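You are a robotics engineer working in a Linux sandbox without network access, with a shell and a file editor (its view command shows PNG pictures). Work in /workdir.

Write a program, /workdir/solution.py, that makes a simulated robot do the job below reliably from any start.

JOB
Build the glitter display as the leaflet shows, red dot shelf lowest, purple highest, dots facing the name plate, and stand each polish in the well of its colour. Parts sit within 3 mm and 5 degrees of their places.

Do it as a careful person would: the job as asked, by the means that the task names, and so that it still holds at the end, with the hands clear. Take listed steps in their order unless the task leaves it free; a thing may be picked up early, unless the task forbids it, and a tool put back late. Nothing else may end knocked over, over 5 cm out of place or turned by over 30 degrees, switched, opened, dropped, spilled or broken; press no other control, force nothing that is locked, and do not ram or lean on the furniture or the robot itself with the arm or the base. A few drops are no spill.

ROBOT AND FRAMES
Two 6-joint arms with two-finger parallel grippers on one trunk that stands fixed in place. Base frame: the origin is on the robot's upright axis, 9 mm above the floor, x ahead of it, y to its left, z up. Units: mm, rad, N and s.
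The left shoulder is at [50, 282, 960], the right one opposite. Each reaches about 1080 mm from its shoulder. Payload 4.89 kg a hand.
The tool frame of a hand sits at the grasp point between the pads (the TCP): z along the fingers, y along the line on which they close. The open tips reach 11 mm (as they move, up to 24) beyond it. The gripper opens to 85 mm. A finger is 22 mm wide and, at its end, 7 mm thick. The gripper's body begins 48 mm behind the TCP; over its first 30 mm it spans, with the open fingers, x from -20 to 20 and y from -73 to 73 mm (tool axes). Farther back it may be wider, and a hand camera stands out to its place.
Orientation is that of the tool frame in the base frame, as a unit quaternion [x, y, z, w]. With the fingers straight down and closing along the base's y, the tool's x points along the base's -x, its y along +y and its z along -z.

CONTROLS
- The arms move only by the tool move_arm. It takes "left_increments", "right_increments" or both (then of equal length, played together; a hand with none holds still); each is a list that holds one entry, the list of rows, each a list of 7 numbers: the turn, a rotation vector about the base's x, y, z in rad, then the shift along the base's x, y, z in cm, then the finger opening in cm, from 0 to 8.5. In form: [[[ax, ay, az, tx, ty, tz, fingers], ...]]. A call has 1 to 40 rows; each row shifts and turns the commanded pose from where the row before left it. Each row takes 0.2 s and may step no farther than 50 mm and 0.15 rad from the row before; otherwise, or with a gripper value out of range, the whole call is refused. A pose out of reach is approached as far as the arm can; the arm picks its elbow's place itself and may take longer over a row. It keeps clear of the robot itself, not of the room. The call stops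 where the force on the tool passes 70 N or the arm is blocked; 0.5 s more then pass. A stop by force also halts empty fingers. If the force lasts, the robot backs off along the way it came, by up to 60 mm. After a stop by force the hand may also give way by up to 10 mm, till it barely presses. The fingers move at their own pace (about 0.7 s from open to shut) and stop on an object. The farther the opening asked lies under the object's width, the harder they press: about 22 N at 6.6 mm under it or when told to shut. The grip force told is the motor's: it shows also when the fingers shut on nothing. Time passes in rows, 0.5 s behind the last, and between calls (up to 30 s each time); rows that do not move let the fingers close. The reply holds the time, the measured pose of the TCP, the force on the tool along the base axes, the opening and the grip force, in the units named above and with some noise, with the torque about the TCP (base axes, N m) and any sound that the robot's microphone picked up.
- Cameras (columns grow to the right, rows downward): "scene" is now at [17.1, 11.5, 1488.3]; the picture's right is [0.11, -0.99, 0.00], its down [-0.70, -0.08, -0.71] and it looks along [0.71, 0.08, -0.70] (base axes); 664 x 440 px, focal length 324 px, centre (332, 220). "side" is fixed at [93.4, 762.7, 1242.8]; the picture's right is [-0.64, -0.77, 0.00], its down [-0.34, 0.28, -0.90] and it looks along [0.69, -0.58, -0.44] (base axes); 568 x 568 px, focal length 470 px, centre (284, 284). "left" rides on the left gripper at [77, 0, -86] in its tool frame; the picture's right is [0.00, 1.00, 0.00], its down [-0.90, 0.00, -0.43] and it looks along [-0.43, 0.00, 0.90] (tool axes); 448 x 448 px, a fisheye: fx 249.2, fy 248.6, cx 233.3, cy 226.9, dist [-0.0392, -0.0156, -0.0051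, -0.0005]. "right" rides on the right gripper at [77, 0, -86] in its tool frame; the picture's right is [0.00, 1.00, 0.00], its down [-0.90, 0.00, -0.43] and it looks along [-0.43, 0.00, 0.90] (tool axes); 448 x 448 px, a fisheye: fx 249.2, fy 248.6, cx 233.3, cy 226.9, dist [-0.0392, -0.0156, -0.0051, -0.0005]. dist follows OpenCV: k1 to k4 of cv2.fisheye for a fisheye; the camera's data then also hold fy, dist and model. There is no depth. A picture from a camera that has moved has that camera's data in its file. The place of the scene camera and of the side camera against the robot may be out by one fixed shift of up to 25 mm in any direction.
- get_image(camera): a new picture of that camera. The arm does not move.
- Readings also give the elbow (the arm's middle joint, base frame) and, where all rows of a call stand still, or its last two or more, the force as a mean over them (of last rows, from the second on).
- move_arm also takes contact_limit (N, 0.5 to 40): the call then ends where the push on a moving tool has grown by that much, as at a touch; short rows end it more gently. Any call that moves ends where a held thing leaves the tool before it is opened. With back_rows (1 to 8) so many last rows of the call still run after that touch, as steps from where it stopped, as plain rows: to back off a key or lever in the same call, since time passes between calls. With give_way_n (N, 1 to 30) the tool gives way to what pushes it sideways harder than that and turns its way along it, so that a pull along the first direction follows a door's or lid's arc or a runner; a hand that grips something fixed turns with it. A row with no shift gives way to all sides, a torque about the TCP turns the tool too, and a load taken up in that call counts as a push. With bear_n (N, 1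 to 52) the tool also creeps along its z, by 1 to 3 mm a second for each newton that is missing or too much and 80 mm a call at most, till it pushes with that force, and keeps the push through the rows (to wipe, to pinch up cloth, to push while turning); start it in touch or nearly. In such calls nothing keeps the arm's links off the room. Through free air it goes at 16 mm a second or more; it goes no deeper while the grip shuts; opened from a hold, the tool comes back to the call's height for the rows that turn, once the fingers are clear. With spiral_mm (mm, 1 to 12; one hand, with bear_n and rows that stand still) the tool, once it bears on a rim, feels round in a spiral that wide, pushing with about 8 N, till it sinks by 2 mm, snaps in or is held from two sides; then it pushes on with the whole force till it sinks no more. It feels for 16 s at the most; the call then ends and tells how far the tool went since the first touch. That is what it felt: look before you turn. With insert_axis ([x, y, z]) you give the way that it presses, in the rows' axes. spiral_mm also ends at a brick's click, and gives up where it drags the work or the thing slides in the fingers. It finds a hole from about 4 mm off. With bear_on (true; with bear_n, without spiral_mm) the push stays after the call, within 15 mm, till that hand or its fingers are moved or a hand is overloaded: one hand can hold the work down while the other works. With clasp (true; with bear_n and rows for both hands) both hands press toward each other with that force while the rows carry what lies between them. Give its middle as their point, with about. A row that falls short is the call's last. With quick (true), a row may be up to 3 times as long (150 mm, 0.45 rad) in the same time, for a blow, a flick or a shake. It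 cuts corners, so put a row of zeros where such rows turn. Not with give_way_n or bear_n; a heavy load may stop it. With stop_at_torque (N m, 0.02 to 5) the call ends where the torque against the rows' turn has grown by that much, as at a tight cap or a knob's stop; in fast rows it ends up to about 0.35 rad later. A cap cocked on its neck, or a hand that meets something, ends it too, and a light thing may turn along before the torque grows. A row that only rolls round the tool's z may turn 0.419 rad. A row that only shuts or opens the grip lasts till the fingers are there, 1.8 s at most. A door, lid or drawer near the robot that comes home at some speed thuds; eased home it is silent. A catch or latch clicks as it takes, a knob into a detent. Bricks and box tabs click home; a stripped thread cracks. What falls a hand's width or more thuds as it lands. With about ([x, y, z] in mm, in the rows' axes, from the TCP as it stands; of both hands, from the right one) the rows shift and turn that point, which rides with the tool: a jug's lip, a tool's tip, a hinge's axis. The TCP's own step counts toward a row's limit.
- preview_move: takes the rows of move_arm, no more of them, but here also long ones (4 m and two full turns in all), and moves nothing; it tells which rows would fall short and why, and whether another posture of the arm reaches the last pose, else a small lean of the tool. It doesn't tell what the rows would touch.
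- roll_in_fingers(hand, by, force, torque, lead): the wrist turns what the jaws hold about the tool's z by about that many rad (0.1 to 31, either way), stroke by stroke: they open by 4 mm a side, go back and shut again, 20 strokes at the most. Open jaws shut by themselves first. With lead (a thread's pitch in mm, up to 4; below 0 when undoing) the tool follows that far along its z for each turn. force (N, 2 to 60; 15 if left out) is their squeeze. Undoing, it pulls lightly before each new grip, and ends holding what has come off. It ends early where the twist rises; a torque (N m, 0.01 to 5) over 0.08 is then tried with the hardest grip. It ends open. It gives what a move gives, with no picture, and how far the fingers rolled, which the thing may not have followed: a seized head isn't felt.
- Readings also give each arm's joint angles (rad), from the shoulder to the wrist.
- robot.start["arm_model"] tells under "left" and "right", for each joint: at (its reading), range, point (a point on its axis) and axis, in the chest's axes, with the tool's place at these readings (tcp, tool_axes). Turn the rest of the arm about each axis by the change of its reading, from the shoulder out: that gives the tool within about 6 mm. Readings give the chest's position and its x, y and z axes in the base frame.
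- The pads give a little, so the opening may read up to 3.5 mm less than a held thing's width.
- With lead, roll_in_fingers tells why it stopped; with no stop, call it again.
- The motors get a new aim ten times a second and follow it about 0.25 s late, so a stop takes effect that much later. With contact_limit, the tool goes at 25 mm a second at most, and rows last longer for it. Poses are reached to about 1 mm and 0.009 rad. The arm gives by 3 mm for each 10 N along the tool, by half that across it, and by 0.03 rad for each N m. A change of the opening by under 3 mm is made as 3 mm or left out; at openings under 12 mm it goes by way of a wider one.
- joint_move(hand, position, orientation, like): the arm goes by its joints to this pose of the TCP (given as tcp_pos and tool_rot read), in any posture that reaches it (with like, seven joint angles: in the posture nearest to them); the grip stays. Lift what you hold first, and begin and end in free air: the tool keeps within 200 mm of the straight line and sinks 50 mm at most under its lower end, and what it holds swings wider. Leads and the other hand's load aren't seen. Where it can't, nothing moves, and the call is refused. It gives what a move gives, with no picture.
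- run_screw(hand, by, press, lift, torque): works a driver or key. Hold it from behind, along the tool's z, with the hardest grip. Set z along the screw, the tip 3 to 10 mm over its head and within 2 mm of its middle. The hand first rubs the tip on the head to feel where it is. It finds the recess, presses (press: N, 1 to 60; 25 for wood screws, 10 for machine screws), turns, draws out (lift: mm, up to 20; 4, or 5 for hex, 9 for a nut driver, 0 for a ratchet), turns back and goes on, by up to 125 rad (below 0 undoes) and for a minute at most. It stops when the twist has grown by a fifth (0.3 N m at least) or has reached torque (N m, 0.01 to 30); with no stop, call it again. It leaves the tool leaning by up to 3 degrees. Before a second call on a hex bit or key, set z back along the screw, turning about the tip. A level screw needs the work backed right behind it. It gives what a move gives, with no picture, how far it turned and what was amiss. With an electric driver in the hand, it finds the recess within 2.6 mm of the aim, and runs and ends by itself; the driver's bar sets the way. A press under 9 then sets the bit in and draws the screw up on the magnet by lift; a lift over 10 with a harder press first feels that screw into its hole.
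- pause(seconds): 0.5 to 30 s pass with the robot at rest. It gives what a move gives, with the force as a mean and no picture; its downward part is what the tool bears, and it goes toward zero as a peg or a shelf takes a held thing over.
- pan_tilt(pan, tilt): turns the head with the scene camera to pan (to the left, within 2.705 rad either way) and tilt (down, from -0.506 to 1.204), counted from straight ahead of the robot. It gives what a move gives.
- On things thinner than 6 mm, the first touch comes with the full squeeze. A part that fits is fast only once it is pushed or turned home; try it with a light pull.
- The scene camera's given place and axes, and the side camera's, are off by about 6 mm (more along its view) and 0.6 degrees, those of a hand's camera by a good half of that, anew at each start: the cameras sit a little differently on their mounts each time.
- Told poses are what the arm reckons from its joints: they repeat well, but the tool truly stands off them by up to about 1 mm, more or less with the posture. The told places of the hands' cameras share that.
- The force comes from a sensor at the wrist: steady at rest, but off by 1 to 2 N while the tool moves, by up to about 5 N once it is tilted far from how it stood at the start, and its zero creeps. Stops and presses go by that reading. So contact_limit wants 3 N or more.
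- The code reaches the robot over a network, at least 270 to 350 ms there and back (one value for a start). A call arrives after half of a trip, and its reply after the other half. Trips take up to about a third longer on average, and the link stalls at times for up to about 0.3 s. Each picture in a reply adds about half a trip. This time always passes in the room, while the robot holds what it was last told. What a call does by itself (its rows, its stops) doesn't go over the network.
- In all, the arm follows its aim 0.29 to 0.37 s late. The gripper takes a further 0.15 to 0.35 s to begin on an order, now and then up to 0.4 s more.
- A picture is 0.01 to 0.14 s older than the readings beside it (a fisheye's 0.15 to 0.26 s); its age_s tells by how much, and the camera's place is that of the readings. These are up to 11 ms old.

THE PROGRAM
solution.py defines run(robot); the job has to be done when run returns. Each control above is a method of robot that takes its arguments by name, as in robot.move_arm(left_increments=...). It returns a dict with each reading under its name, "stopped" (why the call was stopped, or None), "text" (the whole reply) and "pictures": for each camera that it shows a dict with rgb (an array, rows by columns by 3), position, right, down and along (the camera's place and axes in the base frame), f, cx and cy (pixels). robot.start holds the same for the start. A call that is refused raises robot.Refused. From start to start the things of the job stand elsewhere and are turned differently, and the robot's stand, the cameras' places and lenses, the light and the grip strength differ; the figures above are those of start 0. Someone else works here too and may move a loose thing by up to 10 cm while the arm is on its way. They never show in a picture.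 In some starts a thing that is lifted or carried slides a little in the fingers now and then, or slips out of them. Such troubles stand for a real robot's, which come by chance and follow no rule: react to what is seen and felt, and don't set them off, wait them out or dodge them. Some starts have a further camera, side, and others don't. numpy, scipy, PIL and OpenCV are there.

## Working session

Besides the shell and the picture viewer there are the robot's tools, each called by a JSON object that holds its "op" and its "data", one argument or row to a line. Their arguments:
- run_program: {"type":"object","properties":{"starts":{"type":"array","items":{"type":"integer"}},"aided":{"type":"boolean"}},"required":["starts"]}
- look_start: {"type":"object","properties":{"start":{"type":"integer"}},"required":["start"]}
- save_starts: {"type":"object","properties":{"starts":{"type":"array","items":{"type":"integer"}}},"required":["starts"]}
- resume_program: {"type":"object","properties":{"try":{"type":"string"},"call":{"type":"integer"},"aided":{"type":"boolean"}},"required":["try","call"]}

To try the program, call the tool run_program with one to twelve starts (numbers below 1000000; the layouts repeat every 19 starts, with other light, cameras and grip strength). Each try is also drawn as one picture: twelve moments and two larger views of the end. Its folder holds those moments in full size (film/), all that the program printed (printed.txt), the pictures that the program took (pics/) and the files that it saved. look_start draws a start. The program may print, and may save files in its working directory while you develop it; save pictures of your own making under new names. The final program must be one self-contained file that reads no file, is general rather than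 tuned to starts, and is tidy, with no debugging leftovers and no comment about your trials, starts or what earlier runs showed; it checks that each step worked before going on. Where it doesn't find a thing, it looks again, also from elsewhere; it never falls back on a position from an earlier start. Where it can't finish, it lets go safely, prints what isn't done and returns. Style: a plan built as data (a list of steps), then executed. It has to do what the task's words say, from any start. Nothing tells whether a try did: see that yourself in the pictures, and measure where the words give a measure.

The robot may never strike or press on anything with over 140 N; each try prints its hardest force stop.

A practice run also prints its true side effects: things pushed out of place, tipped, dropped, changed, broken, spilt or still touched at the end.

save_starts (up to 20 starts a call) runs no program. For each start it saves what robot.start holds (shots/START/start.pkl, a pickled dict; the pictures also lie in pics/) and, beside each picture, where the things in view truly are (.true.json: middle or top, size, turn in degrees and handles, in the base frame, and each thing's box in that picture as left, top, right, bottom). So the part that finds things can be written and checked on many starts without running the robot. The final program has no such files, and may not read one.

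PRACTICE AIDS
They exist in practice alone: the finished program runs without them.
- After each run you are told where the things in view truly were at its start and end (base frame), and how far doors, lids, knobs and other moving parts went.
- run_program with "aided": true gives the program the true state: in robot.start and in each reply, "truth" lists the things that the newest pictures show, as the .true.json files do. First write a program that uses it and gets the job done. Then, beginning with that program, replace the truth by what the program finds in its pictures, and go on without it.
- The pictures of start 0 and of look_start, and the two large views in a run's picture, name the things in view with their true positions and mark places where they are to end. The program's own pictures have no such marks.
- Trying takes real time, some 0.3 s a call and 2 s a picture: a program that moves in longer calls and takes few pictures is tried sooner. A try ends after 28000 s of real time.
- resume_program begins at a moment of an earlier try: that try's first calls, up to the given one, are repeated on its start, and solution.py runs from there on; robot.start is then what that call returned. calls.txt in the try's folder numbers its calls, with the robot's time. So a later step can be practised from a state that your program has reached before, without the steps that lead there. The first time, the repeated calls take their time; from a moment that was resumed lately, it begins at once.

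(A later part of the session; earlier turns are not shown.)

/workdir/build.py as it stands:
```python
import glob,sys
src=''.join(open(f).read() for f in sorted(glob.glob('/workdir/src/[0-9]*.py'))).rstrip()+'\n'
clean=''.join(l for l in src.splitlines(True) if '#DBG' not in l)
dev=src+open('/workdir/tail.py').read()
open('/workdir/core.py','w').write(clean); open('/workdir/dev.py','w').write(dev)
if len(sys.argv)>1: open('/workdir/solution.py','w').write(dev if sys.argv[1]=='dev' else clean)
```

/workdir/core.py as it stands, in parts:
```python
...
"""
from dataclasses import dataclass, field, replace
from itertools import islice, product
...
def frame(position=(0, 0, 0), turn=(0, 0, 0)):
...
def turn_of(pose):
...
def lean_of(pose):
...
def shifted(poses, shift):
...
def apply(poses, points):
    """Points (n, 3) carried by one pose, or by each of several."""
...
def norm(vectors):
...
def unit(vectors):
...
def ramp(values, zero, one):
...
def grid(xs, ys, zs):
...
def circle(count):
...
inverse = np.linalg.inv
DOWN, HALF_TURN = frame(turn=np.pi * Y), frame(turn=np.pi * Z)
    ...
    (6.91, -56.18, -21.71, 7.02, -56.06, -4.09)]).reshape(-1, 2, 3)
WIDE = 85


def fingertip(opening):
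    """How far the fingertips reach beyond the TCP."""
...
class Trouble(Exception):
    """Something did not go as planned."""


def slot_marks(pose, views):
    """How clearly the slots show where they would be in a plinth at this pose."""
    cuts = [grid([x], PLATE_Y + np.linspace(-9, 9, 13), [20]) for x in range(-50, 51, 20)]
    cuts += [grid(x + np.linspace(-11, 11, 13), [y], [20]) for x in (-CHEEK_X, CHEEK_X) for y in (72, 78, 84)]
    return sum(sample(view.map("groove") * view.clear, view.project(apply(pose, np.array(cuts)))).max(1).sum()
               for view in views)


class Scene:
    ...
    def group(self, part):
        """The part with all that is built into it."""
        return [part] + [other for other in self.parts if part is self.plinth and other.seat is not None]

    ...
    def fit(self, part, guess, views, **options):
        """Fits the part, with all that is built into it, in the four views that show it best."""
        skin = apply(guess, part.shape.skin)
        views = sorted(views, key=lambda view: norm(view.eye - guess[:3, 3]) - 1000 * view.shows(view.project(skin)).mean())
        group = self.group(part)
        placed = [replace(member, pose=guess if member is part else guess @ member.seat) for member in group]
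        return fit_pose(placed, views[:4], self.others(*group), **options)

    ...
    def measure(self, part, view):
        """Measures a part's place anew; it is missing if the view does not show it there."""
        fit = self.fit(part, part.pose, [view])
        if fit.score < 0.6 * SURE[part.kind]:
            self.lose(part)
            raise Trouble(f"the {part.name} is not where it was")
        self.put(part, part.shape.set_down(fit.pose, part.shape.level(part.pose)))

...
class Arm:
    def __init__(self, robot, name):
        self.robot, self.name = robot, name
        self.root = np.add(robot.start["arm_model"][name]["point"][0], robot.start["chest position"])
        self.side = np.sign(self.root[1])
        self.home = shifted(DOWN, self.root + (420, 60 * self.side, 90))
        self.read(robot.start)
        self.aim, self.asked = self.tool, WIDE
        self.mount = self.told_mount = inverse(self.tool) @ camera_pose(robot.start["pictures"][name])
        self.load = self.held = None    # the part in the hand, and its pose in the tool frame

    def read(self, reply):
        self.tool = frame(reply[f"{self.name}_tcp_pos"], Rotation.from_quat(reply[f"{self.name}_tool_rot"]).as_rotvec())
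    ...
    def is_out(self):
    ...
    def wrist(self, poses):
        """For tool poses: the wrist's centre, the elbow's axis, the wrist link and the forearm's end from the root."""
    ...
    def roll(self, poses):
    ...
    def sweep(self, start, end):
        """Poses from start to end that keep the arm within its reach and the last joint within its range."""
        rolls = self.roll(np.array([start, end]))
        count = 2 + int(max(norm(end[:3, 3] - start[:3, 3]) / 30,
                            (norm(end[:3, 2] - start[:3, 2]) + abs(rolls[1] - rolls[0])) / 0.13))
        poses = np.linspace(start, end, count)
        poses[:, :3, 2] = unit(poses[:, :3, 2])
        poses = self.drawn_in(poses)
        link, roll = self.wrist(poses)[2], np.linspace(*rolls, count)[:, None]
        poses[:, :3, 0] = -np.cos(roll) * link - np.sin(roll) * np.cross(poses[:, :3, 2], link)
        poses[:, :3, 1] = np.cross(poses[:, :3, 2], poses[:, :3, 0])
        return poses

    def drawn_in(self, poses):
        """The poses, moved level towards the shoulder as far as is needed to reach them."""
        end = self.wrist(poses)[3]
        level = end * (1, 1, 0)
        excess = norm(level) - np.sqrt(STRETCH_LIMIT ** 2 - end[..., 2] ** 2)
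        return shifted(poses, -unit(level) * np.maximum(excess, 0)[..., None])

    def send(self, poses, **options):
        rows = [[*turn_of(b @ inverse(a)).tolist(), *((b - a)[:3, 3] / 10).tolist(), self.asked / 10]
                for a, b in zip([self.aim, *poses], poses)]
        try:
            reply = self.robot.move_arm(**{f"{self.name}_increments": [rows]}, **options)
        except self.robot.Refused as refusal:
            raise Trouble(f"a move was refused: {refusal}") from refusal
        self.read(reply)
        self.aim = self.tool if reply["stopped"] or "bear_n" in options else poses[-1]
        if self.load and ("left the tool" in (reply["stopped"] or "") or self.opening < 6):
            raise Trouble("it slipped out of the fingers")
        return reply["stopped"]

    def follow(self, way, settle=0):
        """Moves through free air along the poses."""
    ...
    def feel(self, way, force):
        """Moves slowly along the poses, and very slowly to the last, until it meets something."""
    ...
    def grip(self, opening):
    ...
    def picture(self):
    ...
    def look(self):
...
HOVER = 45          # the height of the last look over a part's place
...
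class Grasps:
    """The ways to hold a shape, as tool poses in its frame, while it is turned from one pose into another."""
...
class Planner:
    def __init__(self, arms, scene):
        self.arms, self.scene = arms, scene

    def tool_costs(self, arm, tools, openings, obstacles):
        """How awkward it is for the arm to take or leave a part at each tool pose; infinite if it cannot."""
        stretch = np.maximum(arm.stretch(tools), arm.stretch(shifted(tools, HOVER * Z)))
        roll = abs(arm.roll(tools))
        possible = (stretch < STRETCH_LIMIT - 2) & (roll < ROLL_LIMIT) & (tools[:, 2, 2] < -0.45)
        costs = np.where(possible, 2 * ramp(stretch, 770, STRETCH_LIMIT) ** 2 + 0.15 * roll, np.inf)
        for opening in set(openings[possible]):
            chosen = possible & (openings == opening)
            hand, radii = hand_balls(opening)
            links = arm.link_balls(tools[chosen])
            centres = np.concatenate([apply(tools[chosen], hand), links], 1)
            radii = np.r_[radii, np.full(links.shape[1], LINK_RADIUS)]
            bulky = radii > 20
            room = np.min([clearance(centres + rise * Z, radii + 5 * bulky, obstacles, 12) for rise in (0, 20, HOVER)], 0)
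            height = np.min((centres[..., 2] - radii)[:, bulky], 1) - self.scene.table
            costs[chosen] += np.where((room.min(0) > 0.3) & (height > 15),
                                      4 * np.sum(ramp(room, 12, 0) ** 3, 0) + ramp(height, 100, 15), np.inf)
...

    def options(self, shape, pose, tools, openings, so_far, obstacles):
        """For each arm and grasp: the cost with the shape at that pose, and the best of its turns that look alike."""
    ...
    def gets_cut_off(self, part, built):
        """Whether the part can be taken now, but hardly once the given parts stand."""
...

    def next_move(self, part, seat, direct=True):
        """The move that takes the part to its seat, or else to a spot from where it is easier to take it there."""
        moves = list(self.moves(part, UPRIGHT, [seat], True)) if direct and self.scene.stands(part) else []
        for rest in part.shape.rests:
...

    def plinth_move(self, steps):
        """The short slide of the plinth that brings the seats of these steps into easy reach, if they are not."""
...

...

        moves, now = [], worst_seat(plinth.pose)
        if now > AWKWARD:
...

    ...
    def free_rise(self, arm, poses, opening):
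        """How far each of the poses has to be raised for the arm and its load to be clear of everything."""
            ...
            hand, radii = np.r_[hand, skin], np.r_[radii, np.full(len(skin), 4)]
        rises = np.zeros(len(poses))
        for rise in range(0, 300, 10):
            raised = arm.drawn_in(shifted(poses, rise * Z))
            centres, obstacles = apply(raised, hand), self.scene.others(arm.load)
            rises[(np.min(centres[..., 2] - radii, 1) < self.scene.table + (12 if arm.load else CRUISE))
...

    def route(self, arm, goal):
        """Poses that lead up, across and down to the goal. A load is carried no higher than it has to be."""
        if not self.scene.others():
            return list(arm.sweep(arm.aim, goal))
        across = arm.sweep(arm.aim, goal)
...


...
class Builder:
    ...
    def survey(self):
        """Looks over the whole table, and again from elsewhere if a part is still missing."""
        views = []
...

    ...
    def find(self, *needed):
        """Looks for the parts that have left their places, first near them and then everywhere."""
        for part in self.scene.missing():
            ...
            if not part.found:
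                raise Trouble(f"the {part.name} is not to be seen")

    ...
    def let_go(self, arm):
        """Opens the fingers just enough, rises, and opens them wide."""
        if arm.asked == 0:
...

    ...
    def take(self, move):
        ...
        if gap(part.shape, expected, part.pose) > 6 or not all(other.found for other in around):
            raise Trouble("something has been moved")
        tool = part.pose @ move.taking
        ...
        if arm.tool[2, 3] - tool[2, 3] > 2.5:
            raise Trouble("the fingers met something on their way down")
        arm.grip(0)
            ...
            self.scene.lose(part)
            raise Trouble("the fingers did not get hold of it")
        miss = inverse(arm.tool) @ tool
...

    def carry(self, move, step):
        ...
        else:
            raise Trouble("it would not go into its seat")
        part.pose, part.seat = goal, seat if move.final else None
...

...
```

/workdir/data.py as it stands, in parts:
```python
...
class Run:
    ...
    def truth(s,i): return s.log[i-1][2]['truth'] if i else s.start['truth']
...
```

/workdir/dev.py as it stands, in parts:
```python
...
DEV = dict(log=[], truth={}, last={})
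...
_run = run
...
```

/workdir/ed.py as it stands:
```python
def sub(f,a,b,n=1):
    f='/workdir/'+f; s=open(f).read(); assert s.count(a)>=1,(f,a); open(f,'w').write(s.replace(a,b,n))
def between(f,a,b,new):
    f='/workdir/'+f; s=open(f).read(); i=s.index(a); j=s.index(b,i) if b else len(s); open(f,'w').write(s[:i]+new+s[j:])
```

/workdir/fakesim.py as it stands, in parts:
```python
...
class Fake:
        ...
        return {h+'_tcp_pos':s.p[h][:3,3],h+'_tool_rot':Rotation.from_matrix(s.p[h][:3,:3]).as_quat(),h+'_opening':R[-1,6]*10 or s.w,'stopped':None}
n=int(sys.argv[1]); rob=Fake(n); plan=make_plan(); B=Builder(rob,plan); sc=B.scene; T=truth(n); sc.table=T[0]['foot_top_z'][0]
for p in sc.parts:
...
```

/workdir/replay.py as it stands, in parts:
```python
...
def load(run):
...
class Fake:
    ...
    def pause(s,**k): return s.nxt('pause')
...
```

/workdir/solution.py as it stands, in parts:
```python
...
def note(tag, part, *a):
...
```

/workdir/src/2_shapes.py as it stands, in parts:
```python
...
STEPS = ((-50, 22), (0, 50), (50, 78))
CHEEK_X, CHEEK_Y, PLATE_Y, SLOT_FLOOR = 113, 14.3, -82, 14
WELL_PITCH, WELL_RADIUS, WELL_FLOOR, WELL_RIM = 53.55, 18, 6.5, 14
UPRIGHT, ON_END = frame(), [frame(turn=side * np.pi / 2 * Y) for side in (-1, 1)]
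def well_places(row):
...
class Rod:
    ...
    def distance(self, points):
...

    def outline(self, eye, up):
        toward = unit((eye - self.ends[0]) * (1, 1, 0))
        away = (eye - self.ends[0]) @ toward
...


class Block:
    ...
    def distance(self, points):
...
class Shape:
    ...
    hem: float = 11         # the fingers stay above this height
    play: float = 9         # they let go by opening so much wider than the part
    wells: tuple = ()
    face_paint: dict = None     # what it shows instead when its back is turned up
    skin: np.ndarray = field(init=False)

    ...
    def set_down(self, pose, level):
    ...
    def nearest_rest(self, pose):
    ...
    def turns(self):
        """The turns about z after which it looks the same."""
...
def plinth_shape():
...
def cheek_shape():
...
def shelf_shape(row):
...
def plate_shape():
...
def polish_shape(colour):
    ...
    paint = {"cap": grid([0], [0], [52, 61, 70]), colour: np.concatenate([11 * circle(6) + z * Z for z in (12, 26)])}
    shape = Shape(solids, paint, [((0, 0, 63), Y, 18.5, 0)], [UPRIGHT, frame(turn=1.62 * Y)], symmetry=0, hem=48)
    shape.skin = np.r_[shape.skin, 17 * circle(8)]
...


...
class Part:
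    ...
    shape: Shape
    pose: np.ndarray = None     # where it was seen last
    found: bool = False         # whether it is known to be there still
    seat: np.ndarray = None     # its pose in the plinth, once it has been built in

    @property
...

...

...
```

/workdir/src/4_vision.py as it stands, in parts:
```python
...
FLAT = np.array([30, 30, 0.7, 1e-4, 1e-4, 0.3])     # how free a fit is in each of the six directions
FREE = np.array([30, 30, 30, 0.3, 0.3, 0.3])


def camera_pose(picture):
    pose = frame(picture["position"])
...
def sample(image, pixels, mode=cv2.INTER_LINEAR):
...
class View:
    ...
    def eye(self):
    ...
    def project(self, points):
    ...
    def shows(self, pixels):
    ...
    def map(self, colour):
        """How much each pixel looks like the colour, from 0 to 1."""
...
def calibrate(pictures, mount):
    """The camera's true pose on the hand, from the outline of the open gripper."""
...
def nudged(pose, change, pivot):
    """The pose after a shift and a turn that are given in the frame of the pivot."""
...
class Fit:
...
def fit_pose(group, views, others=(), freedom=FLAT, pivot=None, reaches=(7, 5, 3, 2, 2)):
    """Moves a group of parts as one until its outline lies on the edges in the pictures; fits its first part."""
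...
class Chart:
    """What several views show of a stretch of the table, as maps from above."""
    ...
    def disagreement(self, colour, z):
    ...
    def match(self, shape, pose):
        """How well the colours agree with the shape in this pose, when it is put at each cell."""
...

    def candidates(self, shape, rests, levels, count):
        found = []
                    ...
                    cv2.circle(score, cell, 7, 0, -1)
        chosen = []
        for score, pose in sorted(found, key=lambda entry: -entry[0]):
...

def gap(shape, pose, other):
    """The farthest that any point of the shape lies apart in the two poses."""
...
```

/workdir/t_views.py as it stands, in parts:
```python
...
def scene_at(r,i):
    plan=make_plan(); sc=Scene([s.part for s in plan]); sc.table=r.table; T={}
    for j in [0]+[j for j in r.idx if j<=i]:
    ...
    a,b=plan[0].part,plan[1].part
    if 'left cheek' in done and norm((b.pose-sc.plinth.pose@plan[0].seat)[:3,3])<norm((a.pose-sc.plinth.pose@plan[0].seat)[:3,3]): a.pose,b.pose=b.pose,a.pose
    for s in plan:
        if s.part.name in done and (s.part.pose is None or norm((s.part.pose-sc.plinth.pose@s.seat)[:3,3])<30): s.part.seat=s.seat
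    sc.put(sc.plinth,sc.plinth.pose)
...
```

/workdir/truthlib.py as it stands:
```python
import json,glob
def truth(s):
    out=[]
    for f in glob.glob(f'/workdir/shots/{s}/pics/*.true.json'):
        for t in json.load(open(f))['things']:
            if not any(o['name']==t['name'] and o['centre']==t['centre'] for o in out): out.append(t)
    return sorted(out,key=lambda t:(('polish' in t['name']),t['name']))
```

```bash
cd /workdir && cp -r src src_old && python3 - <<'E'
from ed import *
# shapes
sub('src/2_shapes.py','''    play: float = 9         # they let go by opening so much wider than the part
''','''    play: float = 9         # they let go by opening so much wider than the part
    slack: float = 1.2      # it has gone home when the hand is so close to its reckoned height
''')
sub('src/2_shapes.py','''    def outline(self, eye, up):
        """Points of''','''    def attitudes(self, rests, levels):
        """Poses in each of the rests and at each of the levels, turned all the ways that look different."""
        return [self.set_down(frame(turn=np.radians(yaw) * Z) @ rest, level) for rest, level in product(rests, levels)
                for yaw in range(0, 360 // (self.symmetry or 90) if rest is UPRIGHT else 360, 4 if self.symmetry else 12)]

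    def cocked(self):
        """Poses, from its seat, in which one end has stayed on the seat's rim."""
        halves = self.skin[:, :2].max(0)
        half, longest = halves.max(), (X, Y)[halves.argmax()]
        return [frame((3 - half) * way, 4 / half * np.cross(way, Z)) @ frame(half * way)
                for way in ((longest, -longest) if self.symmetry else circle(6))]

    def outline(self, eye, up):
        """Points of''')
sub('src/2_shapes.py','''    shape = Shape(solids, paint, [((0, 0, 63), Y, 18.5, 0)], [UPRIGHT, frame(turn=1.62 * Y)], symmetry=0, hem=48)''',
'''    shape = Shape(solids, paint, [((0, 0, 63), Y, 18.5, 0)], [UPRIGHT, frame(turn=1.62 * Y)], symmetry=0, hem=48, slack=5)''')
sub('src/2_shapes.py','''    pose: np.ndarray = None     # where it was seen last
    found: bool = False         # whether it is known to be there still
    seat: np.ndarray = None     # its pose in the plinth, once it has been built in
''','''    seat: np.ndarray = None     # where it belongs, in the plinth's frame
    pose: np.ndarray = None     # where it was seen last
    found: bool = False         # whether it is known to be there still
    built: bool = False         # whether it is in its seat
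''')
# vision
sub('src/4_vision.py','''FREE = np.array([30, 30, 30, 0.3, 0.3, 0.3])
''','''FREE = np.array([30, 30, 30, 0.3, 0.3, 0.3])
SNUG = np.array([0.3, 0.3, 0.2, 1e-4, 1e-4, 0.003])
IN_HAND = np.array([1.5, 0.7, 1.5, 0.005, 0.04, 0.01])
''')
between('src/4_vision.py','    def candidates(','        chosen = []','''    def candidates(self, shape, attitudes, count):
        """The poses that agree best with the colours, well apart from each other."""
        found = []
        for pose in attitudes:
            score = cv2.GaussianBlur(self.match(shape, pose), (3, 3), 0)
            for _ in range(3):
                _, best, _, cell = cv2.minMaxLoc(score)
                found.append((best, shifted(pose, self.points[cell[::-1]])))
                cv2.circle(score, cell, 7, 0, -1)
''')
# arm
between('src/6_arm.py','        poses = self.drawn_in(poses)\n        link, roll','    def drawn_in','''        return self.rolled(self.drawn_in(poses), np.linspace(*rolls, count)[:, None])

    def rolled(self, poses, rolls):
        """The poses, turned about the tool's z to these angles of the last joint."""
        poses, link = poses.copy(), self.wrist(poses)[2]
        poses[..., :3, 0] = -np.cos(rolls) * link - np.sin(rolls) * np.cross(poses[..., :3, 2], link)
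        poses[..., :3, 1] = np.cross(poses[..., :3, 2], poses[..., :3, 0])
        return poses

''')
sub('src/6_arm.py','''        self.load = self.held = None    # the part in the hand, and its pose in the tool frame
''','''        self.load = self.held = None    # the part in the hand, and its pose in the tool frame
        self.origin = None              # where that part was taken from
''')
sub('src/6_arm.py','''        if self.load and ("left the tool" in (reply["stopped"] or "") or self.opening < 6):
''','''        if self.load and "left the tool" in (reply["stopped"] or ""):
            self.read(self.robot.pause(seconds=1))
        if self.load and self.opening < EMPTY:
''')
sub('src/3_hand.py','WIDE = 85\n','WIDE, EMPTY = 85, 6     # the widest opening, and one at which the fingers hold nothing\n')
# planner
sub('src/7_planner.py','''        self.arms, self.scene = arms, scene

''','''        self.arms, self.scene = arms, scene
        self.failed = []    # tool poses at which something went wrong

''')
sub('src/7_planner.py','''        for opening in set(openings[possible]):
''','''        for tool in self.failed:
            costs += 1.5 * ramp(norm((tools - tool)[:, :3, 3]) + 40 * norm((tools - tool)[:, :3, 0]), 30, 0)
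        for opening in set(openings[possible]):
''')
sub('src/7_planner.py','''    def next_move(self, part, seat, direct=True):
        """The move that takes the part to its seat, or else to a spot from where it is easier to take it there."""
''','''    def next_move(self, part, direct=True):
        """The move that takes the part to its seat, or else to a spot from where it is easier to take it there."""
        seat = self.scene.place_of(part)
''')
between('src/7_planner.py','    def plinth_move','        moves, now =','''    def plinth_move(self, parts):
        """The short slide of the plinth that brings the seats of these parts into easy reach, if they are not."""
        plinth, around = self.scene.plinth, self.scene.others(self.scene.plinth)
        seats = [(part, Grasps(part.shape)) for part in parts]

        def worst_seat(pose):
            return max(self.options(part.shape, pose @ part.seat, grasps.holding, grasps.widths, grasps.costs,
                                    [replace(plinth, pose=pose)])[0].min() for part, grasps in seats)

''')
sub('src/7_planner.py','''        rises = np.zeros(len(poses))
''','''        rises, obstacles = np.zeros(len(poses)), self.scene.obstacles(arm.load)
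''')
sub('src/7_planner.py','centres, obstacles = apply(raised, hand), self.scene.others(arm.load)','centres = apply(raised, hand)')
sub('src/7_planner.py','        if not self.scene.others():\n','        if not self.scene.obstacles(arm.load):\n')
E
cat > src/5_scene.py <<'E'
# ---------------------------------------------------------------------------------------------
# What stands where
# ---------------------------------------------------------------------------------------------

SURE = {"plinth": 0.5, "cheek": 0.5, "shelf": 0.6, "plate": 0.55, "polish": 0.33}    # least score of a true fit


class Trouble(Exception):
    """Something did not go as planned."""


def slot_marks(pose, views):
    """How clearly the slots show where they would be in a plinth at this pose."""
    cuts = [grid([x], PLATE_Y + np.linspace(-9, 9, 13), [20]) for x in range(-50, 51, 20)]
    cuts += [grid(x + np.linspace(-11, 11, 13), [y], [20]) for x in (-CHEEK_X, CHEEK_X) for y in (72, 78, 84)]
    return sum(sample(view.map("groove") * view.clear, view.project(apply(pose, np.array(cuts)))).max(1).sum()
               for view in views)


class Scene:
    def __init__(self, parts):
        self.plinth = Part("plinth", plinth_shape())
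        self.parts = [self.plinth, *parts]
        self.table = None       # its height
        self.ground = None      # the part of it that the kit was spread over

    def others(self, *excluded):
        return [part for part in self.parts if part.found and part not in excluded]

    def obstacles(self, load):
        """What to keep clear of: a missing part may still be where it was."""
        return [part for part in self.parts if part.pose is not None and part is not load]

    def loose(self):
        return [part for part in self.others(self.plinth) if not part.built]

    def missing(self):
        return [part for part in self.parts if not part.found and not part.built]

    def group(self, part):
        """The part with all that is built into it."""
        return [part] + [other for other in self.parts if part is self.plinth and other.built]

    def place_of(self, part):
        return self.plinth.pose @ part.seat

    def put(self, part, pose):
        for member in self.group(part):
            member.pose, member.found = pose if member is part else pose @ member.seat, True

    def build_in(self, part):
        part.pose, part.found, part.built = self.place_of(part), True, True

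    def lose(self, part):
        part.built = False
        for member in self.group(part):
            member.found = False

    def stands(self, part):
        return lean_of(part.pose) < 0.02 and abs(part.pose[2, 3] - self.table) < 1

    def on_table(self, points):
        return self.ground.find_simplex(points[..., :2]) >= 0

    def mark_ground(self):
        self.ground = Delaunay(np.concatenate([apply(part.pose, part.shape.skin)[:, :2] for part in self.others()]))

    # Fitting a part to the pictures

    def fit(self, part, guess, views, **options):
        """Fits the part, with all that is built into it, in the four views that show it best."""
        skin = apply(guess, part.shape.skin)
        views = sorted(views, key=lambda view: norm(view.eye - guess[:3, 3]) - 1000 * view.shows(view.project(skin)).mean())
        group = self.group(part)
        placed = [replace(member, pose=guess if member is part else guess @ member.seat) for member in group]
        return fit_pose(placed, views[:4], self.others(*group), **options)

    def level_fit(self, part, guess, views):
        """A fit that keeps the guess's height and lean. The plate's ends are faint, so it is tried along its length."""
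        shifts = range(-15, 16, 5) if part.kind == "plate" and abs(guess[2, 0]) < 0.5 else [0]
        fits = {shift: self.fit(part, guess @ frame(shift * X), views) for shift in shifts}
        best = fits[max(shifts, key=lambda shift: fits[shift].score - 0.003 * abs(shift))]
        return replace(best, pose=part.shape.set_down(best.pose, part.shape.level(guess)))

    def table_fit(self, part, guess, views):
        """The fit of the part as it rests on the table in the way nearest to the guess."""
        shape = part.shape
        pose = max(guess @ shape.turns(), key=lambda turned: round(shape.nearest_rest(turned)[2, :3] @ turned[2, :3], 6))
        upward = (pose @ shape.nearest_rest(pose).T)[:3, 2]
        turn = np.arccos(min(upward[2], 1)) * unit(np.cross(upward, Z))
        pose = nudged(pose, np.r_[0, 0, 0, turn], frame(apply(pose, shape.skin).mean(0)))
        return self.level_fit(part, shape.set_down(pose, self.table), views)

    def snug_fit(self, part, pose, views):
        return self.fit(part, pose, views, freedom=SNUG, reaches=(3, 2, 2))

    # Finding parts

    def find_table(self, views):
        """Finds the table's height by that of the plinth."""
        chart, shape = Chart(views, (640, -350), (1100, 450)), self.plinth.shape
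        level = min(range(660, 860, 10), key=lambda z: chart.disagreement("wood", z)) - 15
        fits = [self.fit(self.plinth, guess, views, freedom=FLAT + (0, 0, 20, 0, 0, 0))
                for guess in chart.candidates(shape, shape.attitudes([UPRIGHT], [level]), 4)]
        best = max(fits, key=lambda fit: fit.score, default=Fit(None))
        if best.score > SURE["plinth"]:
            self.table = best.pose[2, 3]

    def identify(self, views, low, high, fallen):
        """Looks for the missing parts in a stretch of the table: standing on it and, if they may have fallen, anyhow."""
        chart = Chart(views, low, high)
        for guess_at in (self.standing, self.fallen)[:1 + fallen]:
            for part in self.missing():
                fits = [fit for fit in guess_at(part, chart) if fit.seen > 0.3 and self.has_room(part, fit.pose)]
                best = max(fits, key=lambda fit: fit.score * min(fit.seen, 0.7) ** 0.5, default=Fit(None))
                if fits and (fallen or best.score < 1.2 * SURE[part.kind]): note('ident', part, best, shifted(frame(), best.pose[:3, 3] * (1, 1, 0) + self.table * Z))  #DBG
                if best.score > SURE[part.kind] * (1 if len(self.group(part)) == 1 else 0.7):
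                    self.accept(part, best.pose, views)

    def standing(self, part, chart):
        """Likely fits of a part that stands on the table."""
        attitudes = part.shape.attitudes([UPRIGHT], [self.table])
        if part is self.plinth and part.pose is not None:
            attitudes = [pose for pose in attitudes if pose[:3, 0] @ part.pose[:3, 0] > 0.7]
        guesses = chart.candidates(part.shape, attitudes, 6)
        if part.pose is not None and self.stands(part):
            guesses.append(part.pose)
        fits = sorted((self.fit(part, guess, chart.views) for guess in guesses), key=lambda fit: -fit.score)
        return [self.table_fit(part, fit.pose, chart.views) for fit in fits if self.has_room(part, fit.pose)]

    def fallen(self, part, chart):
        """Likely fits of a part that lies on the table, leans on other parts or sits in its seat."""
        if part is self.plinth or not self.plinth.found:
            return []
        shape, views = part.shape, chart.views
        guesses = [chart.candidates(shape, shape.attitudes(shape.rests, self.table + np.array(levels)), 10)
                   for levels in ([0], range(8, 33, 8), range(40, 113, 8))]
        lying = [self.fit(part, guess, views) for guess in guesses[0]]
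        leaning = [self.fit(part, guess, views, freedom=FREE) for guess in [self.place_of(part), *sum(guesses, [])]]
        lying, leaning = (sorted(fits, key=lambda fit: -fit.score)[:5] for fits in (lying, leaning))
        fits = [self.table_fit(part, fit.pose, views) for fit in lying + leaning]
        for fit in (self.fit(part, rough.pose, views, freedom=FREE) for rough in leaning):
            if self.is_propped(replace(part, pose=fit.pose)):
                fits.append(replace(fit, edges=0.9 * fit.edges))    # a freer fit has to do better
        return fits + [self.snug_fit(part, self.place_of(part), views)]

    def is_propped(self, part):
        """Whether it touches another part, and does not sink into the table."""
        return part.shape.level(part.pose) > self.table - 5 and any(
            a.distance(apply(b.pose, b.shape.skin)).min() < 10
            for other in self.others() for a, b in ((part, other), (other, part)))

    def has_room(self, part, pose):
        core = apply(pose, np.array([pinch[0] for pinch in part.shape.pinches], float))
        return all(other.distance(core).min() > -2 for other in self.others(*self.group(part)))

    def accept(self, part, pose, views):
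        if part is self.plinth:
            turned = part.pose is None and slot_marks(pose @ HALF_TURN, views) > slot_marks(pose, views)
            self.put(part, pose @ HALF_TURN if turned else pose)
        elif self.plinth.found and any(gap(part.shape, pose, seat) < 3.5 for seat in self.place_of(part) @ part.shape.turns()):
            self.build_in(part)
        else:
            self.put(part, pose)

    # Checking on parts

    def measure(self, part, views):
        """Measures a part's place anew; it is missing if the last of the views does not show it there."""
        fit = self.level_fit(part, part.pose, views)
        note('cmp', part, fit)  #DBG
        if len(views) > 1: note('last', part, self.fit(part, fit.pose, views[-1:]), fit.pose)  #DBG
        if self.fit(part, fit.pose, views[-1:]).score < 0.55 * SURE[part.kind]:
            self.lose(part)
            raise Trouble(f"the {part.name} is not where it was")
        self.put(part, fit.pose)

    def review(self, parts, views):
        """Marks those of the loose parts as missing that the views should show, but do not."""
        for part in parts:
            near = [view for view in views if norm(part.pose[:2, 3] - view.eye[:2]) < 280]
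            if near:
                fit = self.level_fit(part, part.pose, near)
                if fit.seen > 0.7 and (fit.score < 0.5 * SURE[part.kind] or gap(part.shape, part.pose, fit.pose) > 7):
                    note('LOST', part, fit)  #DBG
                    self.lose(part)

    def check_seats(self, parts, views):
        """Marks those of the built parts as missing that are not in their seats, or are cocked in them."""
        for part in parts:
            seated = self.snug_fit(part, part.pose, views)
            cocked = max(self.snug_fit(part, part.pose @ pose, views).edges for pose in part.shape.cocked())
            note('seated', part, seated); note('cocked', part, f'{cocked:.2f}')  #DBG
            if seated.score < 0.5 * SURE[part.kind] or cocked > seated.edges + 0.05:
                note('UNSEATED', part, f'{seated.score:.2f} {seated.edges:.2f} {cocked:.2f}')  #DBG
                self.lose(part)


E
cat > src/8_job.py <<'E'
# ---------------------------------------------------------------------------------------------
# What the robot does
# ---------------------------------------------------------------------------------------------

# Where the left hand's camera looks from (x, y, tilt), at first and when a part is still missing.
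SURVEYS = ([(720, 120, 0.26), (840, 180, 0.17), (720, 340, 0.26), (840, 460, 0.17), (720, 560, 0.26), (620, 380, 0.1), (620, 100, 0.1)],
           [(540, 300, 0), (660, 10, 0), (820, 20, 0.4), (900, 320, 0.5), (860, 640, 0.35), (620, 700, 0.1)])


class Builder:
    def __init__(self, robot, parts):
        self.arms = [Arm(robot, name) for name in ("left", "right")]
        self.parts, self.scene = parts, Scene(parts)
        self.planner = Planner(self.arms, self.scene)
        self.searches = 0

    # The actions that the plan is made of

    def take_stock(self, step):
        self.find(self.scene.plinth)
        self.scene.mark_ground()

    def place_plinth(self, step):
        """Slides the plinth a little on the table if the arms could hardly build on it where it lies."""
        plinth = self.scene.plinth
        self.find(plinth)
        move = None if self.slid else self.planner.plinth_move([part for part in self.parts if part.shape.symmetry == 1])
        if move:
            note('MOVE', plinth, move)  #DBG
            self.take(move, step)
            try:
                self.slid = True
                move.arm.feel([move.goal @ move.holding], 25)
            finally:
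                self.scene.put(plinth, shifted(plinth.pose, (move.arm.tool @ move.arm.held - plinth.pose)[:3, 3] * (1, 1, 0)))
                self.let_go(move.arm)
            self.scene.measure(plinth, [move.arm.look()])

    def clear_the_way(self, step):
        """Moves those parts to handy spots that the display would cut off before their turn comes."""
        for index, part in enumerate(self.parts):
            self.find(self.scene.plinth)
            built = [replace(earlier, pose=self.scene.place_of(earlier)) for earlier in self.parts[:index]]
            if part.found and self.scene.stands(part) and self.planner.gets_cut_off(part, built):
                self.carry(self.planner.next_move(part, direct=False), step)

    def bring(self, step):
        """Takes the step's part to its seat, or one stage on its way there."""
        self.find(step.part, self.scene.plinth)
        if not step.part.built:
            self.carry(self.planner.next_move(step.part), step)

    def inspect(self, step):
        """Checks from several sides that all that has been built in still sits right."""
        plinth = self.scene.plinth
        self.find(plinth)
        views = self.look_around(apply(plinth.pose, np.array([(0, -30, 0)]))[0])
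        self.scene.measure(plinth, views)
        self.scene.check_seats(self.scene.group(plinth)[1:], views)

    def withdraw(self, step):
        self.make_room(None)

    # Looking

    def look_from(self, arm, x, y, tilt):
        """A picture with the camera high over (x, y)."""
        pose = frame(turn=-tilt * Y) @ DOWN
        pose = shifted(pose, (x, y, arm.root[2] + 110) - pose[:3, :3] @ arm.told_mount[:3, 3])
        self.travel(arm, self.planner.in_free_air(arm, pose))
        return arm.picture()

    def look_around(self, place):
        """Views of a place from four sides, and from other sides each time."""
        arm = min(self.arms, key=lambda arm: norm(place - arm.root) - 100 * arm.is_out())
        self.searches += 1
        sides = np.roll(circle(16), self.searches % 4, 0)[::4]
        return [arm.view(self.look_from(arm, *(place + side * (75, 100, 0) - 65 * X)[:2], 0.2)) for side in sides]

    def look_closely(self, arm, tool, over_first=False):
        """Views of what is at this tool pose, from aside and from over it."""
        side = np.sign(-tool[:3, 1] @ self.scene.plinth.pose[:3, 1]) or 1
        aside = arm.rolled(tool @ frame((-50, 90 * side, -100)), arm.roll(tool))
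        views = []
        for pose in [aside, shifted(tool, HOVER * Z)][::-1 if over_first else 1]:
            self.travel(arm, self.planner.in_free_air(arm, pose))
            views.append(arm.look())
        return views

    def survey(self):
        """Looks over the whole table, and again from elsewhere if a part is still missing."""
        views = []
        for stations in SURVEYS:
            for arm in self.arms:
                pictures = [self.look_from(arm, x, arm.side * y, tilt) for x, y, tilt in stations]
                if arm.mount is arm.told_mount:
                    arm.mount = calibrate(pictures, arm.told_mount)
                views += map(arm.view, pictures)
            if self.scene.table is None:
                self.scene.find_table(views)
            if self.scene.table is not None:
                self.scene.identify(views, (480, -800), (1250, 900), fallen=stations is SURVEYS[-1])
            if not self.scene.missing():
                return

    def find(self, *needed):
        """Looks for the parts that have left their places, first near them and then everywhere."""
        searched = []
        while strays := [part for part in self.scene.missing() if part.pose is not None and part not in searched]:
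            searched.append(strays[0])
            place = strays[0].pose[:3, 3]
            views = self.look_around(place)
            self.scene.review(self.scene.loose(), views)
            self.scene.identify(views, place[:2] - 280, place[:2] + 280, fallen=True)
            note('refound', strays[0], strays[0].found, strays[0].built)  #DBG
        if not all(part.found for part in needed):
            self.survey()
        for part in needed:
            if not part.found:
                raise Trouble(f"the {part.name} is not to be seen")

    # Handling

    def make_room(self, arm):
        for other in self.arms:
            if other is not arm and other.is_out():
                other.follow(self.planner.route(other, other.home))

    def travel(self, arm, goal):
        self.make_room(arm)
        arm.follow(self.planner.route(arm, goal), settle=2)

    def take(self, move, step):
        arm, part, expected = move.arm, move.part, move.part.pose
        views = self.look_closely(arm, expected @ move.taking)
        self.scene.measure(part, views)
        around = [other for other in self.scene.loose() if other is not part]
        self.scene.review(around, views[-1:] if step.tries % 2 else views)
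        if gap(part.shape, expected, part.pose) > 6 or not all(other.found for other in around):
            raise Trouble("something has been moved")
        tool = part.pose @ move.taking
        arm.grip(move.opening)
        arm.feel([shifted(tool, 35 * Z), shifted(tool, 3 * Z), tool], 6)
        if arm.tool[2, 3] - tool[2, 3] > 2.5:
            raise Trouble("the fingers met something on their way down")
        arm.grip(0)
        note('grip', part, arm.opening)  #DBG
        if abs(arm.opening - move.width) > 3.5:
            self.scene.lose(part)
            raise Trouble("the fingers did not get hold of it")
        miss = inverse(arm.tool) @ tool
        arm.load, arm.origin = part, part.pose
        arm.held = frame(miss[:3, 3] * (1, 0, 1), turn_of(miss) * Y) @ inverse(move.holding)

    def seen_in_hand(self, arm, view, held, reaches):
        """The load's pose in the tool frame, as the view shows it."""
        pads = view.tool @ frame((fingertip(arm.opening) - 11) * Z)
        fit = self.scene.fit(arm.load, view.tool @ held, [view], freedom=IN_HAND, pivot=pads, reaches=reaches)
        note('hand', arm.load, fit, view.tool @ held, pads)  #DBG
        return inverse(view.tool) @ fit.pose

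    def put_down(self, arm, goal):
        tool = goal @ inverse(arm.held)
        self.travel(arm, shifted(tool, 20 * Z))
        arm.feel([shifted(tool, 8 * Z), shifted(tool, -5 * Z)], 4)

    def insert(self, arm, goal, way_in):
        """Lowers the load into its seat, feeling round for it if need be; tells whether it went home."""
        home, slack = goal @ inverse(arm.held), arm.load.shape.slack
        arm.feel([*(shifted(home, offset) for offset in way_in), shifted(home, -4 * Z)], 5)
        note('insert', arm.load, arm.tool[2, 3] - home[2, 3], (arm.tool - home)[:2, 3])  #DBG
        if slack < arm.tool[2, 3] - home[2, 3] < 18:
            arm.send([arm.aim] * 2, bear_n=9, spiral_mm=4, insert_axis=[0, 0, -1])
            note('spiral', arm.load, arm.tool[2, 3] - home[2, 3], (arm.tool - home)[:2, 3])  #DBG
        return arm.tool[2, 3] - home[2, 3] < slack + 2.5

    def put_in(self, move, step):
        """Takes the load into its seat, allowing for a slide in the fingers and for a shift of the plinth."""
        arm, part, plinth = move.arm, move.part, self.scene.plinth
        seat, way_in = inverse(plinth.pose) @ move.goal, np.array(step.way_in) @ plinth.pose[:3, :3].T
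        taken, at_first = arm.held, self.seen_in_hand(arm, arm.look(), arm.held, (5, 3, 2, 2))
        self.travel(arm, shifted(move.goal @ inverse(taken), way_in[0]))
        for _ in range(2):
            view = arm.look()
            now = self.seen_in_hand(arm, view, at_first, (12, 9, 7, 5, 3, 2, 2))
            slid = part.shape.symmetry and gap(part.shape, at_first, now) > 3.5
            if slid: note('SLID', part, gap(part.shape, at_first, now))  #DBG
            arm.held = now @ inverse(at_first) @ taken if slid else taken
            part.pose = view.tool @ arm.held
            self.scene.measure(plinth, [view])
            if self.insert(arm, plinth.pose @ seat, way_in):
                return
            way_out = [shifted(plinth.pose @ seat @ inverse(arm.held), offset) for offset in way_in[::-1]]
            arm.follow([shifted(arm.aim, 5 * Z), *(pose for pose in way_out if pose[2, 3] > arm.aim[2, 3] + 5)], settle=2)
        raise Trouble("it would not go into its seat")

    def let_go(self, arm):
        """Opens the fingers just enough, rises, and opens them wide."""
        play, arm.load = arm.load.shape.play if arm.load else 9, None
        if arm.asked == 0:
            arm.grip(min(arm.opening + play, WIDE))
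        way = [arm.drawn_in(shifted(arm.aim, rise * Z)) for rise in (10, 25, HOVER)]
        arm.follow([*way, self.planner.in_free_air(arm, way[-1])])
        arm.grip(WIDE)

    def carry(self, move, step):
        """Carries out a move, and checks by sight that the part has been left where it should be."""
        note('MOVE', move.part, move)  #DBG
        arm, part, tools = move.arm, move.part, [move.part.pose @ move.taking, move.goal @ move.holding]
        try:
            self.take(move, step)
            if move.final:
                self.put_in(move, step)
                self.scene.build_in(part)
            else:
                self.put_down(arm, move.goal)
                self.scene.put(part, move.goal)
        except Trouble:
            self.planner.failed.append(tools[bool(arm.load)])
            raise
        self.let_go(arm)
        views = self.look_closely(arm, tools[1], over_first=True)
        if move.final:
            self.scene.measure(self.scene.plinth, views)
            self.scene.check_seats([part], views)
        else:
            self.scene.measure(part, views)

    def recover(self):
        """Puts back what a hand still holds, and brings both hands into free air, open."""
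        for arm in self.arms:
            if part := arm.load:
                with suppress(Trouble):
                    if arm.opening > EMPTY:
                        self.put_down(arm, arm.origin)
                part.pose = part.shape.set_down(arm.tool @ arm.held, self.scene.table)
                with suppress(Trouble):
                    if arm.opening > EMPTY:
                        arm.feel([part.pose @ inverse(arm.held)], 4)
                self.scene.lose(part)
            if arm.asked < WIDE:
                self.let_go(arm)


E
git -C /workdir status >/dev/null 2>&1; rm src/8_plan.py src/9_job.py
cat > src/9_plan.py <<'E'
# ---------------------------------------------------------------------------------------------
# The plan
# ---------------------------------------------------------------------------------------------

TRIES = 12


@dataclass(eq=False)
class Step:
    title: str
    action: callable
    needs: list                 # the steps that have to be done before
    part: Part = None           # the part that it builds in
    way_in: tuple = ((0, 0, HOVER), (0, 0, 13))     # the places that this part passes, from its seat
    tries: int = 0
    ran: bool = False           # whether its action has run to its end

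    @property
    def done(self):
        return self.part.built if self.part else self.ran

    @property
    def due(self):
        return not self.done and self.tries < TRIES and all(step.done for step in self.needs)


def make_plan():
    """The leaflet's steps in its order, with a look over the table before and a check after."""
    def build(name, shape, seat, needs, **manner):
        return Step(f"seat the {name}", Builder.bring, needs, Part(name, shape, seat), **manner)

    stock = [Step("find the parts", Builder.take_stock, [])]
    cheeks = [build(f"{side} cheek", cheek_shape(), frame((x, CHEEK_Y, SLOT_FLOOR)), stock)
              for side, x in (("left", -CHEEK_X), ("right", CHEEK_X))]
    shelves = []
    for row, (y, z) in zip(ROWS, STEPS):
        shelves.append(build(f"{row[0]} dot shelf", shelf_shape(row), frame((0, CHEEK_Y + y, SLOT_FLOOR + z)),
                             cheeks + shelves, way_in=((0, -4, HOVER), (0, -4, 20), (0, 0, 17))))
    polishes = [build(f"{colour} polish", polish_shape(colour), shelf.part.seat @ frame((x, 0, WELL_FLOOR)), shelves)
                for shelf, row in zip(shelves, ROWS) for colour, x in zip(row, well_places(row))]
    return [*stock,
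            Step("bring the plinth into reach", Builder.place_plinth, stock),
            Step("clear the way", Builder.clear_the_way, stock),
            *cheeks, *shelves, *reversed(polishes),
            build("name plate", plate_shape(), frame((0, PLATE_Y, SLOT_FLOOR)), shelves),
            Step("check the display", Builder.inspect, stock),
            Step("take the hands away", Builder.withdraw, [])]


def run(robot):
    plan = make_plan()
    builder = Builder(robot, [step.part for step in plan if step.part])
    while step := next((step for step in plan if step.due), None):
        step.tries += 1
        try:
            builder.recover()
            step.action(builder, step)
            step.ran = True
        except Trouble as trouble:
            print(f"Trying to {step.title}: {trouble}")
            if 'not to be seen' in str(trouble) or 'no way' in str(trouble): step.tries += 5  #DBG
    undone = [step.title for step in plan if not step.done]
    print("Not done: " + "; ".join(undone) if undone else "The display is built.")
E
python3 - <<'E'
from ed import *
sub('src/7_planner.py','''    def route(self, arm, goal):''','''    def in_free_air(self, arm, pose):
        """The pose, raised and drawn in as far as is needed for the wide open hand to be clear of everything."""
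        rise = self.free_rise(arm, pose[None], WIDE)[0] if self.scene.obstacles(None) else 0
        return arm.drawn_in(shifted(pose, rise * Z))

    def route(self, arm, goal):''')
sub('src/8_job.py','''        self.searches = 0
''','''        self.searches = 0       # how often it has looked around
        self.slid = False       # whether the plinth has had its one slide
''')
sub('src/1_geometry.py','from dataclasses','from contextlib import suppress\nfrom dataclasses')
E
python3 build.py dev && python3 -c "import core, dev" && python3 -m pyflakes core.py 2>/dev/null; wc solution.py
```

```text
 1548  9637 79929 solution.py
```

```bash
cd /workdir && python3 - <<'E'
from ed import *
sub('src/8_job.py','''        around = [other for other in self.scene.loose() if other is not part]
        self.scene.review(around, views[-1:] if step.tries % 2 else views)
''','''        around = [other for other in self.scene.loose() if other is not part]
        if step.tries <= TRIES // 2:    # a neighbour that is hard to make out must not use up all tries
            self.scene.review(around, views)
''')
sub('src/8_job.py','''            self.scene.measure(self.scene.plinth, views)
            self.scene.check_seats([part], views)
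''','''            with suppress(Trouble):
                self.scene.measure(self.scene.plinth, views)
            self.scene.check_seats([part], views)
''')
between('src/8_job.py','    def recover(self):',None,'''    def put_back(self, arm):
        """Puts the load down where it came from, or else on whatever is under it."""
        try:
            self.put_down(arm, arm.origin)
        except Trouble:
            arm.feel([arm.load.shape.set_down(arm.aim @ arm.held, self.scene.table) @ inverse(arm.held)], 4)

    def recover(self):
        """Brings both hands into free air, open and empty."""
        for arm in self.arms:
            if arm.load:
                with suppress(Trouble):
                    if arm.opening > EMPTY:
                        self.put_back(arm)
                pose = arm.tool @ arm.held
                arm.load.pose = pose if arm.opening > EMPTY else arm.load.shape.set_down(pose, self.scene.table)
                self.scene.lose(arm.load)
            if arm.asked < WIDE:
                self.let_go(arm)


''')
sub('src/8_job.py','''(620, 700, 0.1)])
''','''(620, 700, 0.1)])
TRIES = 12      # for each step
''')
sub('src/9_plan.py','TRIES = 12\n\n\n','')
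between('src/5_scene.py','        for guess_at in','    def standing','''        for likely, caution in [(self.standing, 1.3), (self.anyhow, 1)] if fallen else [(self.standing, 1)]:
            for part in self.missing():
                fits = [fit for fit in likely(part, chart) if fit.seen > 0.3 and self.has_room(part, fit.pose)]
                best = max(fits, key=lambda fit: fit.score * min(fit.seen, 0.7) ** 0.5, default=Fit(None))
                if fits and (fallen or best.score < 1.2 * SURE[part.kind]): note('ident', part, best, shifted(frame(), best.pose[:3, 3] * (1, 1, 0) + self.table * Z))  #DBG
                if best.score > caution * min(SURE[member.kind] for member in self.group(part)):
                    self.accept(part, best.pose, views)

''')
sub('src/5_scene.py','    def fallen(self','    def anyhow(self')
sub('src/5_scene.py','''not self.plinth.found:
            return []''','''not self.plinth.found:
            return self.standing(part, chart)''')
sub('t_views.py','plan=make_plan(); sc','plan=[s for s in make_plan() if s.part]; sc')
s=open('t_views.py').read().replace('plan[0].seat','plan[0].part.seat').replace('@s.seat','@s.part.seat').replace('s.part.seat=s.seat','s.part.built=True'); open('t_views.py','w').write(s)
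E
cat > t_ident.py <<'E'
from t_views import *
import dev,time
C=[('008_start4',317,['name plate']),('008_start4',219,['green polish']),('008_start0',184,['black polish']),('009_start13',521,['plinth','teal polish']),('009_start13',563,['plinth','orange polish']),('009_start8',547,['plinth','gold polish']),('009_start13',40,['left cheek']),('008_start2',78,['name plate'])]
for k in map(int,sys.argv[1:]):
    name,i,lost=C[k]; r=Run(name); sc,_=scene_at(r,i); ids=[j for j in r.idx if j<=i][-4:]; views=[r.view(j) for j in ids]; DEV['truth']=r.truth(ids[-1])
    P=[p for p in sc.parts if p.name in lost]; place=P[0].pose[:3,3]
    for p in P: sc.lose(p); p.pose=shifted(p.pose,(30,20,0))
    t=time.time(); print(name,i); sc.identify(views,place[:2]-280,place[:2]+280,True); print([(p.found,p.built) for p in P],round(time.time()-t))
E
python3 build.py dev; export OMP_NUM_THREADS=1; (python3 t_ident.py 0 1 2 7 > /tmp/a.txt 2>&1 & python3 t_ident.py 3 4 5 6 > /tmp/b.txt 2>&1; wait); cat /tmp/a.txt /tmp/b.txt
```

```text
008_start4 317
0 ident name plate seen 1.00 e 0.52 p 0.85 d[0.0 0.0 0.0][0.0 -0.0 80.2] T[-9.3 0.9 9.0] y0.2 tilt90
0 ident name plate seen 1.00 e 0.91 p 0.95 d[0.0 0.0 6.0][73.7 61.9 61.9] T[-0.4 0.2 0.0] y0.0 tilt90
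[(True, False)] 25
008_start4 219
0 ident green polish seen 1.00 e 0.25 p 0.07 d[0.0 0.0 0.0][-0.0 -0.0 0.0] T[-22.5 -6.5 10.0] tilt93
0 ident green polish seen 1.00 e 0.93 p 0.72 d[0.0 0.0 17.0][123.1 14.7 -117.2] T[-1.4 -1.0 -1.3] tilt93
[(True, False)] 5
008_start0 184
0 ident black polish seen 1.00 e 0.62 p 0.77 d[0.0 0.0 88.9][-47.3 59.7 64.8] T[-2.9 -4.1 1.6] tilt65
[(True, False)] 4
008_start2 78
0 ident name plate seen 1.00 e 0.78 p 0.99 d[0.0 0.0 0.0][-0.0 -0.0 47.7] T[-0.7 -0.1 0.0] y-0.3
0 ident purple dot shelf seen 0.94 e 0.08 p 0.01 d[0.0 0.0 91.9][0.0 -0.0 -95.0]
[(True, False)] 9
009_start13 521
0 ident plinth seen 1.00 e 0.83 p 0.99 d[0.0 0.0 0.0][0.0 0.0 -87.9] T[-0.4 0.4 0.0] y0.1
0 ident teal polish seen 0.33 e 0.22 p 0.70 d[0.0 0.0 0.0][0.0 0.0 0.0] T[47.4 5.3 -98.0]
0 ident teal polish seen 0.78 e 0.83 p 0.93 d[0.0 0.0 98.4][0.0 0.0 -87.9] T[-0.8 0.1 0.4]
[(True, False), (True, True)] 11
009_start13 563
0 ident plinth seen 1.00 e 0.81 p 0.98 d[0.0 0.0 0.0][0.0 0.0 -87.9] T[-0.5 0.5 0.0] y0.1
0 ident orange polish seen 0.41 e 0.21 p 0.58 d[0.0 0.0 0.0][-0.0 -0.0 0.0] T[47.9 31.0 -98.0]
0 ident orange polish seen 0.78 e 0.78 p 0.86 d[0.0 0.0 98.4][0.0 0.0 -87.9] T[-0.5 0.5 0.4]
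[(True, False), (True, True)] 11
009_start8 547
0 ident plinth seen 1.00 e 0.77 p 0.88 d[0.0 0.0 0.0][0.0 0.0 -85.5] T[-0.0 -0.9 0.0] y0.5
0 ident gold polish seen 0.34 e 0.61 p 0.00 d[0.0 0.0 0.0][0.0 0.0 0.0] T[22.2 41.5 -69.0]
0 ident gold polish seen 0.76 e 0.78 p 0.83 d[0.0 0.0 69.1][1.4 1.9 -0.0] T[-1.7 0.8 0.0]
[(True, False), (True, False)] 12
009_start13 40
0 ident left cheek seen 1.00 e 0.94 p 0.98 d[0.0 0.0 0.0][-0.0 -0.0 -92.7] T[-0.6 0.1 -0.4] y0.3
0 ident purple dot shelf seen 1.00 e 0.02 p 0.02 d[0.0 0.0 92.0][-0.0 0.0 -87.0]
[(True, False)] 6
```

```bash
cd /workdir && python3 - <<'E'
from ed import *
sub('src/5_scene.py','''        elif self.plinth.found and any(gap(part.shape, pose, seat) < 3.5 for seat in self.place_of(part) @ part.shape.turns()):
''','''        elif self.plinth.found and any(gap(part.shape, pose, self.place_of(part) @ turn) < part.shape.slack + 2.5
                                       for turn in part.shape.turns()):
''')
between('fakesim.py','n=int(sys.argv[1])',None,'''n=int(sys.argv[1]); rob=Fake(n); plan=make_plan(); B=Builder(rob,[s.part for s in plan if s.part]); sc=B.scene; T=truth(n); sc.table=T[0]['foot_top_z'][0]
for p in sc.parts:
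    tt=[t for t in T if {'polish':p.name.split()[0]+' glitter','cheek':'cheek'}.get(p.kind,p.name) in t['name']]
    t=tt[0] if tt else dict(centre=[800,560],yaw=0); tt and T.remove(t); sc.put(p,frame([*t['centre'][:2],sc.table],np.radians(t['yaw'])*Z))
    if p.name in sys.argv[2:]: p.pose=p.shape.set_down(p.pose@p.shape.rests[-1],sc.table)
import types
Arm.picture=lambda s:0; Arm.view=lambda s,p:types.SimpleNamespace(tool=s.tool); sc.measure=sc.review=sc.check_seats=sc.identify=lambda *a,**k:0; B.seen_in_hand=lambda a,v,h,r:h; dev.calibrate=lambda p,m:m
def nt(tag,part,*a):
    if tag=='MOVE':
        rob.w=a[0].width
        if part.name in sys.argv[2:]: note(tag,part,*a)
dev.note=nt; t0=time.time(); B.survey(); dev.make_plan=lambda:plan; dev.Builder=lambda *a:B; dev._run(rob)
print('rows',rob.rows,'cpu',time.time()-t0)
''')
E
python3 build.py dev; export OMP_NUM_THREADS=1; (for s in 0 3 5; do python3 fakesim.py $s; done > /tmp/a.txt 2>&1 & (python3 fakesim.py 4 "name plate" "left cheek";python3 fakesim.py 16 "right cheek" "teal polish"; python3 fakesim.py 12) > /tmp/b.txt 2>&1; wait); cat /tmp/a.txt /tmp/b.txt
```

```text
The display is built.
rows 2124 cpu 58.13674545288086
The display is built.
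rows 2157 cpu 34.456138134002686
The display is built.
rows 2446 cpu 51.25288248062134
Trying to seat the left cheek: no way was found to take it to its seat
Trying to seat the left cheek: no way was found to take it to its seat
Not done: seat the left cheek; seat the red dot shelf; seat the gold dot shelf; seat the purple dot shelf; seat the teal polish; seat the orange polish; seat the purple polish; seat the black polish; seat the pink polish; seat the green polish; seat the gold polish; seat the navy polish; seat the silver polish; seat the red polish; seat the name plate
rows 393 cpu 14.333098888397217
0 MOVE right cheek right lean 60 roll 1.5>-0.8 at [-9.5 50.0 68.0] cost 13.3 final False goal [880.0 -160.0 742.0]
0 MOVE right cheek right lean 0 roll 0.7>-0.7 at [0.0 10.0 36.0] cost 0.2 final True goal [787.2 37.7 756.0]
0 MOVE teal polish right lean 60 roll -0.1>0.0 at [-3.8 0.0 63.0] cost 8.3 final False goal [720.0 120.0 742.0]
0 MOVE teal polish right lean 6 roll 0.0>-0.0 at [0.0 0.0 63.0] cost 0.0 final True goal [818.7 -33.3 840.5]
The display is built.
rows 2407 cpu 63.386643409729004
The display is built.
rows 1871 cpu 43.7230544090271
```

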